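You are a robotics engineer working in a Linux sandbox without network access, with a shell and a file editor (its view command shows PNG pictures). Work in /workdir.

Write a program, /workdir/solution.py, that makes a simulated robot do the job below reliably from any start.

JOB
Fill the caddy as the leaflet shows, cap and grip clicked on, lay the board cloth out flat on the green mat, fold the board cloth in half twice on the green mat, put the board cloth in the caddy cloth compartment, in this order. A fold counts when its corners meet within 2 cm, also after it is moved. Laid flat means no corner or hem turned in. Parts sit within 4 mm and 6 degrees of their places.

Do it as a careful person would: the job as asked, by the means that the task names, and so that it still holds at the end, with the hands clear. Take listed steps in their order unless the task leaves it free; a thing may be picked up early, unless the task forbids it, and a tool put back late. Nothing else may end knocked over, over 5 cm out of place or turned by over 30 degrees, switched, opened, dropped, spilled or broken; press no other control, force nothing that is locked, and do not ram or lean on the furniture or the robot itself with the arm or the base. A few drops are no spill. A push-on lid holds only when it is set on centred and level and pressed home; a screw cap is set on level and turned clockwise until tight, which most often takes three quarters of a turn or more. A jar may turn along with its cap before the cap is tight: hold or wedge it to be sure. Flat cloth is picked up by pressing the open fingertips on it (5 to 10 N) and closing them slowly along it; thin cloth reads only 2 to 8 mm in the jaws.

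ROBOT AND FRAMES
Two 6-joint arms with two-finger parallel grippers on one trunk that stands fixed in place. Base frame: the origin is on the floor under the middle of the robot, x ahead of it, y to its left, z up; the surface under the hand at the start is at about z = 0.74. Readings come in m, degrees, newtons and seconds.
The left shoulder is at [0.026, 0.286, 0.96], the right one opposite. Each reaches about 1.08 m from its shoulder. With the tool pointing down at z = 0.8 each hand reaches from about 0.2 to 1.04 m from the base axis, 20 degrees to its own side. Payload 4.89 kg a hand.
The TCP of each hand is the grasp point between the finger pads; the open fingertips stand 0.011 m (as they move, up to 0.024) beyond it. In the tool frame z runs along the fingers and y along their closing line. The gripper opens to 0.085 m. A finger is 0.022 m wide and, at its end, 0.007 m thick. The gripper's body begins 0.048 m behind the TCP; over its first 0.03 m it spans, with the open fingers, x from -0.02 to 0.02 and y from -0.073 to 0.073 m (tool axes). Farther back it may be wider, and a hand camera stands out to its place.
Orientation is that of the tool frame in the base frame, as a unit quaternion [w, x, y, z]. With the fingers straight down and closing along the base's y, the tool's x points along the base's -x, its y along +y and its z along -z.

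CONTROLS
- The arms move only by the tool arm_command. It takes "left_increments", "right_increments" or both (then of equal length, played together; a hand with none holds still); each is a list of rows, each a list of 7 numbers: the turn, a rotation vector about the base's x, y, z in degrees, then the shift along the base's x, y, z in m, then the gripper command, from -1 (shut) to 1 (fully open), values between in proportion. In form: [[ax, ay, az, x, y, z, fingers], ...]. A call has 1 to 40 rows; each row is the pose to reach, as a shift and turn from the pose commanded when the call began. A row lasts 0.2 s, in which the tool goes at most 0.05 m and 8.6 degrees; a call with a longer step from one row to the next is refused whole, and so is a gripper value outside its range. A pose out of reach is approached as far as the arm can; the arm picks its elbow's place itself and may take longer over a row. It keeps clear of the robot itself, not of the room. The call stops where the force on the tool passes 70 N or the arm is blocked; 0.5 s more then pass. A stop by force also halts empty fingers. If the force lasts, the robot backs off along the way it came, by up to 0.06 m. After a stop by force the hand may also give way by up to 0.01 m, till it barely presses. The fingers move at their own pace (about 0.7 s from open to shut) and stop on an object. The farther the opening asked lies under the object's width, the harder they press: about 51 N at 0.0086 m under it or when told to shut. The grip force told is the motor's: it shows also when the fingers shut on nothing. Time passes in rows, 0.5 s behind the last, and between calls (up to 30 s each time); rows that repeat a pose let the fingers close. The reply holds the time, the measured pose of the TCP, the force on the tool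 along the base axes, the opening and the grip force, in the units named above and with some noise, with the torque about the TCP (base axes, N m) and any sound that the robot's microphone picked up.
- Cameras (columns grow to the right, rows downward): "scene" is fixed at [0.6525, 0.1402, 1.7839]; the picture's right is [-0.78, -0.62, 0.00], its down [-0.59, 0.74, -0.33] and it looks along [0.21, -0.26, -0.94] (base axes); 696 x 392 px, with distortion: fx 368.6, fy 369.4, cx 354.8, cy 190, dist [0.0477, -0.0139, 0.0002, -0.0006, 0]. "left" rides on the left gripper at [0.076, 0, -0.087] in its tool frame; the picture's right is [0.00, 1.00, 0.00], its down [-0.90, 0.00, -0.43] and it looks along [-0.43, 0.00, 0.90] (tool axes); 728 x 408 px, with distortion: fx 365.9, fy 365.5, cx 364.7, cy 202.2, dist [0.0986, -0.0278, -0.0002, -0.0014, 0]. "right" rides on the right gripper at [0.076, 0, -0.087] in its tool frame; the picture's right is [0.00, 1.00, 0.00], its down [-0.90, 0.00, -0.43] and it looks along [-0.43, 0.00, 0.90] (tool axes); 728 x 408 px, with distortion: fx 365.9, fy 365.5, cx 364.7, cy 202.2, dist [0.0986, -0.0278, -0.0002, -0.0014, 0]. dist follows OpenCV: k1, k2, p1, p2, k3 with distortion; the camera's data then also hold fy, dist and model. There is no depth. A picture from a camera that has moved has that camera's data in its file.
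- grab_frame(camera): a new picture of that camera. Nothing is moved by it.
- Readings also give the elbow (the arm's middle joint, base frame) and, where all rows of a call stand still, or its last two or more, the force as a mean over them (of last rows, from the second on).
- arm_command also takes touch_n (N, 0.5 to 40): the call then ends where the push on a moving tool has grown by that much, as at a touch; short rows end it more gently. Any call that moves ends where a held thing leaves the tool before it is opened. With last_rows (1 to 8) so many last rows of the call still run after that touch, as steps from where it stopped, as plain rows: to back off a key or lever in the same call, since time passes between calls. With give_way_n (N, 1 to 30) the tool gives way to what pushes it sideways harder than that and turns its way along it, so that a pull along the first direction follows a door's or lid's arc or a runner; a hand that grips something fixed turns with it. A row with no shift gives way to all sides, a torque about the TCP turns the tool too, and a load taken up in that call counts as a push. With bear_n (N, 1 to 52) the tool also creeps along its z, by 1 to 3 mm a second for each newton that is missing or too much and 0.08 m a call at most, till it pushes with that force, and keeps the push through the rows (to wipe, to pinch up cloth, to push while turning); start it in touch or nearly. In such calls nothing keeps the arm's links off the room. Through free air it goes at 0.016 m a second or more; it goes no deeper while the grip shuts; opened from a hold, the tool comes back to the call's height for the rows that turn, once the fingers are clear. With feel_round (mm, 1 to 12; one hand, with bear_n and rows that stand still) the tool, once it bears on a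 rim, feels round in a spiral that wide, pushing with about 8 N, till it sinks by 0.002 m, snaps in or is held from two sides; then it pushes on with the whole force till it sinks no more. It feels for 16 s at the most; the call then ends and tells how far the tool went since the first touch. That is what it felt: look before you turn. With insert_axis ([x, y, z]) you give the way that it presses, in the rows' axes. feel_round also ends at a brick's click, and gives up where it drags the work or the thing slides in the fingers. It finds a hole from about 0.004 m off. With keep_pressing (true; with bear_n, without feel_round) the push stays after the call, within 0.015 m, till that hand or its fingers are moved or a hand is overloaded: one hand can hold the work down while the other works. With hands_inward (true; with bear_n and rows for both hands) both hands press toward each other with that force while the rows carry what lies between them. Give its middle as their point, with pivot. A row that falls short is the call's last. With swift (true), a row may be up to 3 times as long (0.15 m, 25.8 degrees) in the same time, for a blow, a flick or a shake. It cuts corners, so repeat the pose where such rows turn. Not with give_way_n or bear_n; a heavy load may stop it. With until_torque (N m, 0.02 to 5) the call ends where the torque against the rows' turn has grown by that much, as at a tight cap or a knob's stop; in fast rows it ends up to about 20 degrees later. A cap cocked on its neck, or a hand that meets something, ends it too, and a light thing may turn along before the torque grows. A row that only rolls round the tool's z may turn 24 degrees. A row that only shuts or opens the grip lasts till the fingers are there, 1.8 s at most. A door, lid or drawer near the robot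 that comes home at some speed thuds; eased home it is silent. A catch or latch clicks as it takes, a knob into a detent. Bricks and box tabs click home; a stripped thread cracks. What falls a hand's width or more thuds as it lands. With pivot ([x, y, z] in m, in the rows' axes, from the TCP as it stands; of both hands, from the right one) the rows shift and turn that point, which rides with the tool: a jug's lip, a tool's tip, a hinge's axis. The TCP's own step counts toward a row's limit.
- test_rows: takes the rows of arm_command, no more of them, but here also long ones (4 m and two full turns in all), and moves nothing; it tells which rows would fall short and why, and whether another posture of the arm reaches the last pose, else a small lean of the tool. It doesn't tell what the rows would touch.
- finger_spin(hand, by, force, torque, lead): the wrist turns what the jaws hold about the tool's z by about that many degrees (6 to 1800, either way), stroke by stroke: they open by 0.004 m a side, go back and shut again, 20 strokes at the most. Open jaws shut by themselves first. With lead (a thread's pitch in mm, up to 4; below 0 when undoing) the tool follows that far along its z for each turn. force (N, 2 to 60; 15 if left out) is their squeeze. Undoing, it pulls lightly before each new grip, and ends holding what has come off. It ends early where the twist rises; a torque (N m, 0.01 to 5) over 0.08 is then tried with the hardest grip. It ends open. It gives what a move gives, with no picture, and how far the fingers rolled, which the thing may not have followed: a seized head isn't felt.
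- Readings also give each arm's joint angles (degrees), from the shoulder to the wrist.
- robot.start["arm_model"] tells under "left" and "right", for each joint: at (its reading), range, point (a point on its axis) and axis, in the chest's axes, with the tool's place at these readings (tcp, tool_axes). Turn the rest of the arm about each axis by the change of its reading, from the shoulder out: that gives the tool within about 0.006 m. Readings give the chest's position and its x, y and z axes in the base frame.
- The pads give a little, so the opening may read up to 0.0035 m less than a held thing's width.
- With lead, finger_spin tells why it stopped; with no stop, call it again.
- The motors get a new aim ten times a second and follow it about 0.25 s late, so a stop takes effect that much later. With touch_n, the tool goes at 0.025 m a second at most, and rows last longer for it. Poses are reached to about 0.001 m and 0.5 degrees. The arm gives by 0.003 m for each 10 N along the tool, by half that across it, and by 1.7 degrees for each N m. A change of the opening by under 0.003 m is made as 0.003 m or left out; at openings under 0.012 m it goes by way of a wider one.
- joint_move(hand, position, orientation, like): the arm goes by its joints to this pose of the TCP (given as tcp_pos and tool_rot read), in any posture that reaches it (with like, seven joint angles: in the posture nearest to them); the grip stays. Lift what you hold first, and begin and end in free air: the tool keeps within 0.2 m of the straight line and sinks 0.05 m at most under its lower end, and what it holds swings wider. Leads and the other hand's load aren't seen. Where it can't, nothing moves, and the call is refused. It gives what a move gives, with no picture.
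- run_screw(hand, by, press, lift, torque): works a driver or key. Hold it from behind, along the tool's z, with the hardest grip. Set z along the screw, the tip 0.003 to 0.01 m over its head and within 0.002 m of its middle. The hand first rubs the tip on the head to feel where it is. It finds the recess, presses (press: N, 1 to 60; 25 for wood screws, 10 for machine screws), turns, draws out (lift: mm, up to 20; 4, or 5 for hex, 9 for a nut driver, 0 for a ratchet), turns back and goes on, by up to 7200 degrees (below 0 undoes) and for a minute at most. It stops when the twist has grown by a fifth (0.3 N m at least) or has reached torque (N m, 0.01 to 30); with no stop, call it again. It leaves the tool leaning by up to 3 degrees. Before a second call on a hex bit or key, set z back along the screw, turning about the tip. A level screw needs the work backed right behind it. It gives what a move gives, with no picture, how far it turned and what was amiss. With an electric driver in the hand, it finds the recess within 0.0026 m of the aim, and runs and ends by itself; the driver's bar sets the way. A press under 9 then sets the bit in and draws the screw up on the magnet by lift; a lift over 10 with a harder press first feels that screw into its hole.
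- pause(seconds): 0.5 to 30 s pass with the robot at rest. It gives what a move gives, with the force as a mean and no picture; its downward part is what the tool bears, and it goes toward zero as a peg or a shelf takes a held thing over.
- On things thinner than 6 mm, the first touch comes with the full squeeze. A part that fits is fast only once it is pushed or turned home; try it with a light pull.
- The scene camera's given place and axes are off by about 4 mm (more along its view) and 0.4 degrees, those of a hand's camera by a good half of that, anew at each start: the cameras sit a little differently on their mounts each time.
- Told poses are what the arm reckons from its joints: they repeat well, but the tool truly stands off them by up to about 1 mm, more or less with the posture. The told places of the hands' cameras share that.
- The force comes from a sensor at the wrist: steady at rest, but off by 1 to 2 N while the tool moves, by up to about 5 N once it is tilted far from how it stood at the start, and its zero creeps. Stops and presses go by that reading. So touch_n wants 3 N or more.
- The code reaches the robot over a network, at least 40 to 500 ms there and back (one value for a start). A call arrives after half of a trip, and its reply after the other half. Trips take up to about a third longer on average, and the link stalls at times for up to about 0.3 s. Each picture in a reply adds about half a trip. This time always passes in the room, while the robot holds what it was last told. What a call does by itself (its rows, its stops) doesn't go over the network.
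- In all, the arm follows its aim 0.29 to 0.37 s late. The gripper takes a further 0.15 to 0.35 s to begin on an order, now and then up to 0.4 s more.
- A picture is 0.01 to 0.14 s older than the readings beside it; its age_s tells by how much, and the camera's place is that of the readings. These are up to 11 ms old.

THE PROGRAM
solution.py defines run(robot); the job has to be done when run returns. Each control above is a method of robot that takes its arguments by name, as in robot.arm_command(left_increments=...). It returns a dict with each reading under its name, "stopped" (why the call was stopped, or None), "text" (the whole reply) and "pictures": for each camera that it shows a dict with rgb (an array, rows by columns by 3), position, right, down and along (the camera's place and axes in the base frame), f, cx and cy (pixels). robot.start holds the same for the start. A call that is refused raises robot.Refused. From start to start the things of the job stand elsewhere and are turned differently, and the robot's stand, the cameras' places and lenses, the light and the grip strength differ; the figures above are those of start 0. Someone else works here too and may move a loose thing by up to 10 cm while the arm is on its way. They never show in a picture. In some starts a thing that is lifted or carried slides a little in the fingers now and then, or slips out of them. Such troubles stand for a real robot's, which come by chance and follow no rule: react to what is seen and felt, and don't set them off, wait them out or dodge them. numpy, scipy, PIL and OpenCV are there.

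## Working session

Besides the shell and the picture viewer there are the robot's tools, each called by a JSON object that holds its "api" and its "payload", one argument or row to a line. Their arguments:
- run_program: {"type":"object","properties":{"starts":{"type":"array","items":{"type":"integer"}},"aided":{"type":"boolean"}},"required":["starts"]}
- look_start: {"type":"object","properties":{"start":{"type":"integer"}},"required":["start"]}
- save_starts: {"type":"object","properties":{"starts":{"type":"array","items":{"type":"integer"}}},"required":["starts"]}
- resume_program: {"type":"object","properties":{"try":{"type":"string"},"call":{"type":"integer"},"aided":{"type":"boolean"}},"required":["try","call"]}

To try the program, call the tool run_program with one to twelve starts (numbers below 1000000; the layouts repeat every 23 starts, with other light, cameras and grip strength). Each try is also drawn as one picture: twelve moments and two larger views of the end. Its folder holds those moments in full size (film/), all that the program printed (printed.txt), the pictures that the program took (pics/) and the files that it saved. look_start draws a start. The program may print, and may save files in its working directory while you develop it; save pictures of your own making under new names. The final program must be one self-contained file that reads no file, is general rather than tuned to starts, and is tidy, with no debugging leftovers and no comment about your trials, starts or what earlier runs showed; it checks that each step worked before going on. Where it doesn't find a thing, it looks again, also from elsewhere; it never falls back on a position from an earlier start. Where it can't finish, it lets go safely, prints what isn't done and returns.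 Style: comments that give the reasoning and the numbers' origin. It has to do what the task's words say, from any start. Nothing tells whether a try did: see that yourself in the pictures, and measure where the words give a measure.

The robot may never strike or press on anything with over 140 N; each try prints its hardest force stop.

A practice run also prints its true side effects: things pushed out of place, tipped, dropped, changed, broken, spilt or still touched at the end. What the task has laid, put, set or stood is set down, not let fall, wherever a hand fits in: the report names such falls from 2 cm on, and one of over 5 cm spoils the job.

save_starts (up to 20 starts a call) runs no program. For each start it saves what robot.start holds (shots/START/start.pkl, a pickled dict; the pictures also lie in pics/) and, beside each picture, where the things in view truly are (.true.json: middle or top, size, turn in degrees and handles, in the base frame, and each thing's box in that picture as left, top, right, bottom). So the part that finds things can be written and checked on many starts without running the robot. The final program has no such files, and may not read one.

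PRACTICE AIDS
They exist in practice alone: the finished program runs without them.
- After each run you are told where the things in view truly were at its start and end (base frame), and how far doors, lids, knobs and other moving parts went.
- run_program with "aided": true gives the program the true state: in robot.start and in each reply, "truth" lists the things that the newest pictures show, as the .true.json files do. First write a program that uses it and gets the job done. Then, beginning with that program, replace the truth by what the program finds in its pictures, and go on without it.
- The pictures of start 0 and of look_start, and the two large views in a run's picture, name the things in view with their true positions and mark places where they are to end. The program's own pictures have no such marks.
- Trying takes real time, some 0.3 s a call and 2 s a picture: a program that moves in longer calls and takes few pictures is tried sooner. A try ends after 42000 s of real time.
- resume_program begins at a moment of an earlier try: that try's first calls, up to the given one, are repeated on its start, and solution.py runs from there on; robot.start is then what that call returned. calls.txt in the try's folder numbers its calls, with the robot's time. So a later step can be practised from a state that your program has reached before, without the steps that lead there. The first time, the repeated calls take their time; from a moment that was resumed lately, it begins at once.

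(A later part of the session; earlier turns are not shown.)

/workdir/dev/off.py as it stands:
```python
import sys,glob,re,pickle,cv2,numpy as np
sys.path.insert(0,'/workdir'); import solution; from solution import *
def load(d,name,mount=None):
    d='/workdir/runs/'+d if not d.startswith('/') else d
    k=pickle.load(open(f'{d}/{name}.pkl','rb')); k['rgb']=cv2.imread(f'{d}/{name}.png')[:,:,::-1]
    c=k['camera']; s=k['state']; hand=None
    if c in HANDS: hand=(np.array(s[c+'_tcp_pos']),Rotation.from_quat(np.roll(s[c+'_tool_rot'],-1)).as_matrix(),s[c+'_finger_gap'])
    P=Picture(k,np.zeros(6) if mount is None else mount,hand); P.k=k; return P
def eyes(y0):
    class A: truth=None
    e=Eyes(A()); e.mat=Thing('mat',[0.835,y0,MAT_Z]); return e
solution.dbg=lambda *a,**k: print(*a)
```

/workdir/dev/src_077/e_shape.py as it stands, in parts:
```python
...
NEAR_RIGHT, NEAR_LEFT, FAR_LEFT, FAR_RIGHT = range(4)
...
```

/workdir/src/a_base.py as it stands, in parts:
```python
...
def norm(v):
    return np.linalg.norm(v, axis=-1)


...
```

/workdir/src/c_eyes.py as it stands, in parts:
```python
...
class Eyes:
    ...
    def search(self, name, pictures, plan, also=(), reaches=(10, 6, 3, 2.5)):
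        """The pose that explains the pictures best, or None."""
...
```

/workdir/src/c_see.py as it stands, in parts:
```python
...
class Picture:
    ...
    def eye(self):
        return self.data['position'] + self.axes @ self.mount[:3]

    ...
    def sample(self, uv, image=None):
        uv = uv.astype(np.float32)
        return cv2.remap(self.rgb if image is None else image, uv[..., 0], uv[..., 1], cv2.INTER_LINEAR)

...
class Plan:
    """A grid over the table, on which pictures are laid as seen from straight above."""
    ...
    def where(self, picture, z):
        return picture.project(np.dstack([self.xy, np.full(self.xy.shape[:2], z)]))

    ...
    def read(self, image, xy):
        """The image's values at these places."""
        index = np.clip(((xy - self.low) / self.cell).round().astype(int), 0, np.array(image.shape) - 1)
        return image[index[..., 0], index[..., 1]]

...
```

```bash
cd /workdir; cat dev/layers.py; python3 dev/layers.py '07[34]*' | cut -c1-150; python3 dev/layers.py '07[67]*' | cut -c1-150
```

```text
import sys,glob,re,ast,numpy as np
np.set_printoptions(linewidth=200)
for d in sorted(glob.glob('/workdir/runs/%s_start*'%sys.argv[1])):
    last=None; order=None; strips=[]
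    try: L=open(d+'/log.txt').read().split('\n')
    except FileNotFoundError: continue
    for l in L:
        if l.startswith('  strip'): strips.append(round(1000*float(l.split()[-1])))
        m=re.match(r'TRUE (\w+) (\d+) (\[\[.*\]\]) open',l)
        if m:
            C=np.array(ast.literal_eval(m[3])); tag=m[1]
            if tag=='look': last=C
            if order is not None and tag in ('fold1','turned','laid','FOLD2','fold2','edge','faces','over','inlaid','STOWED','stowed'):
                D=C[order]
                if tag=='fold1': print(d[-11:],m[2],'\n   fold1 upper-lower L',((D[0]-D[1])*1000).round().astype(int),'R',((D[3]-D[2])*1000).round().astype(int), 'flat z',z)
                else: print('   %-7s'%tag,' '.join('%4d%4d%4d |'%tuple(q) for q in ((D-D.mean(0))*1000).round().astype(int)),'max %d'%(1000*max(np.linalg.norm(a-b) for a in C for b in C)), strips if tag=='turned' else '')
        if l.startswith('FLAT') and last is not None:
            c=last-last.mean(0); f=lambda sx,sy:int(np.argmax(c[:,0]*sx+c[:,1]*sy))
            order=[f(1,1),f(-1,1),f(-1,-1),f(1,-1)]; strips=[]; z=((last[order,2]-0.742)*1000).round().astype(int)
/073_start1 851 
   fold1 upper-lower L [6 3 4] R [-2  4  1] flat z [3 1 1 1]
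/073_start1 1024 
   fold1 upper-lower L [2 4 3] R [2 2 0] flat z [5 1 1 1]
073_start10 253 
   fold1 upper-lower L [-2  5  1] R [1 3 0] flat z [ 1  1 11  1]
073_start10 447 
   fold1 upper-lower L [-2  2  1] R [-1 -1  1] flat z [1 1 3 1]
073_start11 295 
   fold1 upper-lower L [-19  11  -4] R [ 1 13 11] flat z [ 1  1  2 10]
073_start11 486 
   fold1 upper-lower L [-5  7  1] R [3 8 9] flat z [7 1 1 9]
073_start12 281 
   fold1 upper-lower L [-3  3  1] R [2 0 1] flat z [1 1 1 1]
073_start12 432 
   fold1 upper-lower L [ 4 -4  2] R [-4 -2  1] flat z [2 1 1 1]
/073_start2 229 
   fold1 upper-lower L [-2  6  1] R [2 3 0] flat z [1 1 2 1]
/073_start2 406 
   fold1 upper-lower L [-2  4  1] R [2 3 0] flat z [2 1 1 1]
/073_start5 299 
   fold1 upper-lower L [ 2 -4  2] R [-6 -2  1] flat z [1 1 1 2]
/073_start5 482 
   fold1 upper-lower L [ 2 -3  1] R [-3 -3  1] flat z [1 1 1 1]
/073_start8 293 
   fold1 upper-lower L [0 6 5] R [3 4 3] flat z [7 1 2 2]
/073_start8 470 
   fold1 upper-lower L [0 4 4] R [0 2 3] flat z [2 2 1 2]
074_start10 345 
   fold1 upper-lower L [-2  5  1] R [ 1 10  0] flat z [1 1 1 1]
   turned   -15  -2  -1 |   -4   3  -7 |    6   2  -4 |   15  -4  11 | max 32 []
   fold2     -5   0  -1 |    4  -2  -1 |    5   4   0 |   -5  -3   4 | max 12 
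074_start13 279 
   fold1 upper-lower L [-2  1  7] R [-1 -1  4] flat z [10  1  1  3]
   turned   -28  -6   5 |   -4   3  -2 |   14   6  -3 |   20  -4   1 | max 48 []
   fold2     -5   0  -3 |    1  -1  -2 |    3   5   0 |    2  -5   5 | max 11 
/074_start2 231 
   fold1 upper-lower L [-3  6  0] R [-4  7 12] flat z [ 1  1  1 11]
   turned    29  30   9 |  -44 -30 -11 |  -37 -28 -11 |   51  28  13 | max 115 []
   fold2     15  40  -1 |  -21 -36   0 |  -11 -32  -3 |   18  28   5 | max 84 
/074_start2 531 
   fold1 upper-lower L [1 3 1] R [ 3 -3  2] flat z [1 1 1 1]
   turned   -21  -3   2 |    2   1  -7 |   14  -3  -2 |    4   4   6 | max 35 []
   fold2     -7   3  -4 |    6  -3  -4 |    5  -3   7 |   -2   4   3 | max 17 
/074_start3 286 
   fold1 upper-lower L [ 5 -2  2] R [-1 -3  2] flat z [1 1 1 5]
   turned   -13  -1   0 |   -5   7  -1 |    9  -1  -1 |   10  -4   1 | max 23 []
   fold2     -3   2  -7 |    1   2  -5 |    0   0   5 |    1  -3   6 | max 14 
/074_start3 608 
   fold1 upper-lower L [-1 -2  2] R [-3 -2  5] flat z [1 1 1 4]
   turned    -8  -8  -3 |   -7   2  -4 |    3   4   1 |   13   1   4 | max 23 []
   fold2     -2  -2  -4 |    3   0  -2 |    0   3   0 |    0   1   6 | max 10 
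/074_start5 307 
   fold1 upper-lower L [-1 -2  4] R [-7 -1 12] flat z [ 3  1  1 13]
   turned   -16   1   2 |   -6   1  -6 |    2   2  -3 |   18  -3   7 | max 34 []
   fold2     -3  -2  -6 |    3   1  -4 |    2   3  -1 |   -2  -2  10 | max 16 
/074_start8 696 
   fold1 upper-lower L [5 0 1] R [ 3 -2 12] flat z [1 1 3 7]
   turned   -21  -7  -4 |   -6   2  -6 |   -4   5   3 |   30   1   9 | max 53 []
   fold2     -2  -2  -6 |    4  -2  -4 |    1   5   0 |   -4  -1  10 | max 16 
/074_start8 1384 
   fold1 upper-lower L [-3  7 -1] R [-2 10  7] flat z [ 3  3  6 11]
   turned   -15 -14 -13 |   -2   3  -5 |    5   9   0 |   11   4  20 | max 45 []
   fold2      7 -12  -3 |    5   3  -5 |    4   8   2 |  -15   2   8 | max 28 
/076_start0 423 
   fold1 upper-lower L [-2  6  1] R [0 3 2] flat z [1 8 1 1]
   turned   -23   4   4 |   -6  10  15 |    7  -3 -15 |   23 -12  -4 | max 49 [12, 20]
   FOLD2     -9   5   1 |  -16  11   1 |   13  -4  -2 |   10 -11   0 | max 34 
   edge      -9  10   1 |  -14  12   3 |   13  -8  -3 |    9 -15  -1 | max 36 
   over     -18  10   6 |    1   9   9 |    1  -8 -17 |   15 -10   2 | max 38 
   STOWED   -17  12   1 |   -9  10   2 |   20 -10  -3 |    4 -10   0 | max 43 
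/076_start0 1698 
   fold1 upper-lower L [-2  4  0] R [4 6 5] flat z [7 1 4 4]
   turned   -16  -8  -4 |  -17   4  -4 |   11   8  -1 |   21  -3   7 | max 40 [10, 31]
   FOLD2     -4  -2  -3 |    3  -2  -3 |    3   4  -2 |   -3  -1   6 | max 11 
   edge      -5   5  -2 |    5  -1  -2 |    4   0  -1 |   -3  -4   6 | max 12 
   over     -11  -6  -3 |  -13   6  -3 |    7   5  -3 |   18  -5   8 | max 34 
   STOWED   -11   2  -2 |    4   2  -2 |    7   0  -2 |    2  -3   7 | max 18 
076_start15 385 
   fold1 upper-lower L [-2  4  3] R [0 5 3] flat z [9 1 6 1]
076_start15 1094 
   fold1 upper-lower L [ 32 -16   8] R [  1 -14   2] flat z [13  1  3  4]
076_start15 1301 
   fold1 upper-lower L [ 8 -6  4] R [-2 -6  0] flat z [ 8  1 12  5]
/076_start3 259 
   fold1 upper-lower L [1 3 2] R [-2  5 19] flat z [ 1  1  9 17]
   turned   -14  -1  -6 |   -7  12  -5 |   -2  -3   3 |   23  -9   8 | max 40 [10, 18]
   FOLD2      0  -7  -6 |    2   8  -6 |   -1   3  -4 |   -3  -4  18 | max 26 
   edge       2   8  -7 |    2   5  -5 |   -1  -3  -3 |   -4 -11  16 | max 30 
   over      -5   7  -3 |   -6   4  -5 |   -5  -4  -1 |   18  -8   9 | max 30 
   STOWED    -3   8  -7 |    0   4  -7 |    3  -3  -3 |   -2  -8  17 | max 28 
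/076_start3 657 
   fold1 upper-lower L [ 2 -3  0] R [1 1 0] flat z [1 1 1 1]
/076_start3 891 
   fold1 upper-lower L [0 1 1] R [2 6 0] flat z [1 1 1 1]
   turned   -10  -5   0 |   -4   3  -6 |    4   9   0 |    8  -8   7 | max 20 [16]
   FOLD2     -4  -5  -1 |    3  -3   0 |    0  12   0 |    3  -6   3 | max 18 
   edge      -3   5  -1 |    2   2  -1 |   -2   5   0 |    1 -13   1 | max 18 
   over      -6   5   1 |   -2   3  -6 |    1   3  -1 |    5 -12   8 | max 21 
   STOWED    -6   7   0 |    4   4  -1 |    5   2   0 |   -1 -12   1 | max 19 
/076_start4 842 
   fold1 upper-lower L [26 28 -2] R [10  9  5] flat z [1 1 1 7]
   turned   -13  -8  -9 |  -17 -15   7 |    9  14  -7 |   22   8  10 | max 45 [12, 26]
   FOLD2      5  -7  -3 |   -8 -12  -1 |    8  12  -2 |   -6   8   7 | max 28 
   edge       8  -3  -4 |   -5 -11  -2 |    8   9  -1 |  -10   6   6 | max 23 
   over      -5  -2 -11 |  -13 -13   0 |    2   8  -9 |   15   7  19 | max 39 
   STOWED     7  -3  -3 |   -4 -12  -1 |    9   7  -1 |  -11   8   7 | max 22 
/076_start9 281 
   fold1 upper-lower L [-4  4  7] R [ 3  4 11] flat z [4 1 6 7]
   turned   -24  -7  -1 |   -6   0  -3 |    8   5  -1 |   22   2   5 | max 47 [12, 19]
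   FOLD2     -3  -2  -5 |    1  -2  -4 |    3   3  -3 |    0   0  11 | max 16 
   edge      -3   2  -5 |    1   1  -4 |    2   1  -2 |   -1  -2  10 | max 15 
   over     -12   0  -1 |   -1   1  -2 |    1   1  -2 |   13  -3   4 | max 25 
   STOWED   -11   4  -4 |   -2   2  -3 |    8  -2  -1 |    4  -3   8 | max 20 
/076_start9 1031 
   fold1 upper-lower L [ 6 -2  6] R [-4 -2  4] flat z [ 1  6 13  2]
   turned   -20  -5  -6 |   -3  -1  -5 |    0   2   5 |   23   5   5 | max 45 [9, 29]
   FOLD2    -11   1  -5 |    3  -5   0 |    7   3  -1 |    3   1   6 | max 18 
   edge      -2   3  -3 |    0  -2  -2 |    3   1  -2 |    0  -2   6 | max 10 
   over      -5   3   0 |   -4  -4  -4 |   -3  -2  -2 |   13   3   6 | max 20 
   STOWED    -5   3  -4 |   -1   0  -2 |    5  -3  -4 |    0   1   8 | max 13 
077_start28 540 
   fold1 upper-lower L [-1  2  2] R [4 1 1] flat z [6 1 1 2]
   turned   -26  -7  -3 |   -2   8  -3 |   15  12   2 |   15 -13   3 | max 45 [24]
   laid      -3 -21   2 |    2  10  -5 |    2  16  -4 |    0  -5   8 | max 37 
   FOLD2     -3 -22   2 |    2  10  -5 |    2  15  -4 |   -1  -4   8 | max 37 
   edge       0  -8  -3 |    1   9  -7 |    1   9  -1 |   -2 -11   9 | max 25 
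   faces      0  -8  -3 |    1   9  -7 |    2   9  -1 |   -2 -11   9 | max 25 
   over     -24 -15 -13 |    4   8  -2 |   11   7   1 |    8  -2  13 | max 43 
   inlaid    -4 -22   0 |    3   9  -2 |    4  10   0 |   -2   1   4 | max 32 
   STOWED    -4 -22   0 |    4  10  -2 |    4  10   0 |   -3   2   4 | max 33 
077_start29 586 
   fold1 upper-lower L [-5 -5  4] R [-3 -3  4] flat z [3 1 1 5]
   turned   -30 -10  -3 |    0   3  -6 |   10   6   2 |   21   2   6 | max 53 [17]
   laid      -3  -7  -5 |    3   1  -3 |    0   5   1 |    0   2   5 | max 13 
   FOLD2     -3  -7  -5 |    3   0  -3 |    0   4   1 |   -2   2   5 | max 13 
   edge       0   0  -5 |    5   2  -3 |    3   0   0 |   -6  -3   7 | max 15 
   faces      1  -1  -4 |    6   1  -2 |    4  -1   1 |  -11   1   5 | max 18 
   over     -24  -6  -8 |   -8   0 -12 |    2  -1  -8 |   30   6  29 | max 67 
   inlaid     0  -7  -4 |    7  -1  -2 |    8  -2   3 |  -15   9   4 | max 25 
   STOWED     0  -7  -4 |    7  -1  -2 |    9  -2   3 |  -14   9   5 | max 25 
077_start35 550 
   fold1 upper-lower L [0 2 5] R [3 2 2] flat z [9 1 1 3]
   turned   -33  -7   5 |   -5  -1  -8 |   16   6  -4 |   21   1   8 | max 54 [22]
   laid      -6  -7  -2 |    6  -6  -2 |    5   8   0 |   -5   4   5 | max 18 
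   FOLD2     -6  -7  -2 |    6  -6  -2 |    4   8   0 |   -6   4   6 | max 18 
   edge      -4   2  -3 |    5   0  -3 |    4   3   0 |   -4  -3   6 | max 13 
   faces     -6   2  -3 |    6  -1  -3 |    5   2   0 |   -7  -2   4 | max 14 
   over     -22 -52 -41 |    2  10   0 |    6  21  13 |   13  20  30 | max 107 
   inlaid   -14 -43 -10 |   11  13 -11 |   10  14   6 |   -7  15  13 | max 63 
   STOWED   -14 -42 -10 |   11  13 -11 |   10  14   6 |   -7  15  13 | max 62 
077_start35 1112 
   fold1 upper-lower L [ 3 -2  1] R [ 0 -2  1] flat z [ 1  1 10  1]
   turned    -6  -4  -2 |   -1   7  -7 |   -1  -2   6 |    7  -1   4 | max 15 [16]
   laid      -2  -4  -2 |    2   4  -1 |    0   4   0 |    0  -3   3 | max 8 
   FOLD2     -2  -5  -2 |    2   3  -1 |    0   4   0 |    0  -3   4 | max 9 
   edge      -1  11  -3 |    0  11  -1 |    1  -9   0 |    0 -14   4 | max 25 
   faces     -3  11  -3 |    0  12  -1 |    1  -8   0 |    1 -14   3 | max 26 
   over      -1   8  -2 |    2  11  -5 |   -5 -13   3 |    5  -8   6 | max 26 
   inlaid    -2  13  -2 |    4  12  -1 |   -5 -21   2 |    2  -4   2 | max 34 
   STOWED    -2  13  -2 |    5  12  -1 |   -5 -21   2 |    3  -4   2 | max 34 
077_start39 701 
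   fold1 upper-lower L [-3  1  1] R [2 5 1] flat z [1 1 1 1]
   turned   -13 -11   1 |   -7   5  -2 |   10  14   0 |   11  -8   3 | max 34 [16]
   laid      -4 -10   0 |    0  -2  -2 |    2  14  -2 |    2  -3   5 | max 25 
   FOLD2     -4 -10   0 |    0  -2  -2 |    2  14  -2 |    3  -3   5 | max 25 
   edge      -3   0  -3 |   -1   5  -1 |    1   7   0 |    2 -11   2 | max 18 
   faces     -2   0  -3 |    0   5  -1 |    1   7   0 |    1 -11   2 | max 18 
   over      -3  -6  -8 |   -1   9   5 |    2   6   0 |    2 -11   4 | max 20 
   inlaid     1  -7  -2 |   -6   6  -2 |    0   7   2 |    3  -8   3 | max 17 
   STOWED     1  -6  -2 |   -6   7  -2 |    1   8   2 |    4  -8   2 | max 18 
077_start42 704 
   fold1 upper-lower L [ 6 -5  1] R [-2 -3  1] flat z [2 1 1 1]
   turned   -15  -5  -4 |   -2   1  -7 |    3   6   7 |   15  -1   4 | max 31 [20]
   laid      -3  -3  -3 |    3  -3  -1 |   -1   5   2 |    1  -1   2 | max 9 
   FOLD2     -3  -3  -3 |    4  -3  -1 |   -2   5   2 |    0  -1   3 | max 10 
   edge      -1   5  -4 |    4   1  -1 |    0   1   1 |   -3  -5   2 | max 11 
   faces     -2   4  -4 |    4   1  -1 |    0   0   1 |   -3  -4   2 | max 10 
   over      -6   2  -2 |   -2   1  -6 |    3  -1   0 |    5  -3   7 | max 15 
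   inlaid    -1   2  -6 |    2   2  -4 |    0  -1   5 |    1  -3   6 | max 13 
   STOWED    -1   2  -6 |    3   2  -4 |   -1  -1   5 |    1  -3   6 | max 13 
077_start43 744 
   fold1 upper-lower L [-2  1  4] R [12 -2 -2] flat z [6 1 1 1]
   turned   -18  -4  -3 |   -5   2  -4 |   13   4   3 |   11  -3   4 | max 32 [12, 12, 12, 13]
   laid      -2  -3  -6 |    0   1  -4 |    0   3   5 |    4  -3   4 | max 12 
   FOLD2     -2  -3  -6 |    1   1  -4 |    0   3   5 |    3  -2   4 | max 12 
   edge      -1   9  -7 |    1   9  -4 |    0  -7   7 |    2 -12   6 | max 24 
   faces     -3   9  -7 |    0   9  -4 |   -1  -6   7 |    2 -11   6 | max 24 
   over     -15   6  -4 |   -7   6  -6 |   11  -5   6 |   11  -6   4 | max 29 
   inlaid    -5   5  -9 |    1   5  -6 |    0  -5   6 |    2  -7   7 | max 21 
   STOWED    -5   5  -8 |    1   5  -5 |    2  -5   6 |    3  -6   6 | max 19 
077_start45 734 
   fold1 upper-lower L [ 6 -5  2] R [-4 -3  0] flat z [1 5 9 1]
```

```bash
cd /workdir; cat > dev/cases.py <<'E'
from off import *
import ast
def cases(globs,tags):
    out=[]
    for g in globs:
      for d in sorted(glob.glob('/workdir/runs/%s_start*'%g)):
        try: L=open(d+'/log.txt').read().split('\n')
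        except FileNotFoundError: continue
        cur=None; mount=np.zeros(6); c=None
        for l in L:
            m=re.match(r'  pic (v\d+_\w+)',l)
            if m: cur=m[1]
            if l.startswith('mat '): mount=np.array([float(x) for x in re.findall(r'\[(.*?)\]',l)[-1].split()])
            if l.startswith('  seen'): quad=np.array(ast.literal_eval(re.search(r'quad (\[\[.*?\]\])',l)[1]))
            m=re.match(r'TRUE (\w+) (\d+) (\[\[.*\]\]) open',l)
            if m and m[1]!='view':
                c=None
                if m[1].upper() in tags:
                    c=dict(d=d,tag=m[1].upper(),t=m[2],C=np.array(ast.literal_eval(m[3])),top=cur,quad=quad,mount=mount,views=[]); out.append(c)
            if l.startswith('VIEW') and c: c['views'].append(cur)
    return out
def pic(c,n): return load(c['d'],n,c['mount'].copy() if n.endswith('left') else None)
def gap(C): return max(norm(a-b) for a in C for b in C)
def tiles(ims,n):
    while len(ims)%n: ims.append(ims[0]*0)
    cv2.imwrite('/workdir/dev/a.png',np.vstack([np.hstack(ims[k:k+n]) for k in range(0,len(ims),n)]))
E
cat > dev/x.py <<'E'
from cases import *
ims=[]
for c in cases(['077'],['FOLD2','STOWED']):
    for n in [c['top']]+c['views']:
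        P=pic(c,n); q=c['quad'][FAR_LEFT]; plan=Plan(q-0.09,q+0.03,0.0004); z=c['C'][:,2].min()
        im=np.clip(P.sample(plan.where(P,z))[::-1,::-1,::-1]*230,0,255).astype(np.uint8).copy()[:300,:300].copy()
        for X in c['C']:
            Y=P.eye+(X-P.eye)*(z-P.eye[2])/(X[2]-P.eye[2])
            cv2.circle(im,(int((q[1]+0.03-Y[1])/0.0004),int((q[0]+0.03-Y[0])/0.0004)),2,(255,0,0),-1)
        cv2.putText(im,'%s %s %.0f'%(c['d'][-2:],c['tag'],1000*gap(c['C'])),(90,290),0,0.6,(255,255,255),2); ims.append(im)
tiles(ims,6)
E
cd dev; python3 x.py
```

```text
(no output)
```

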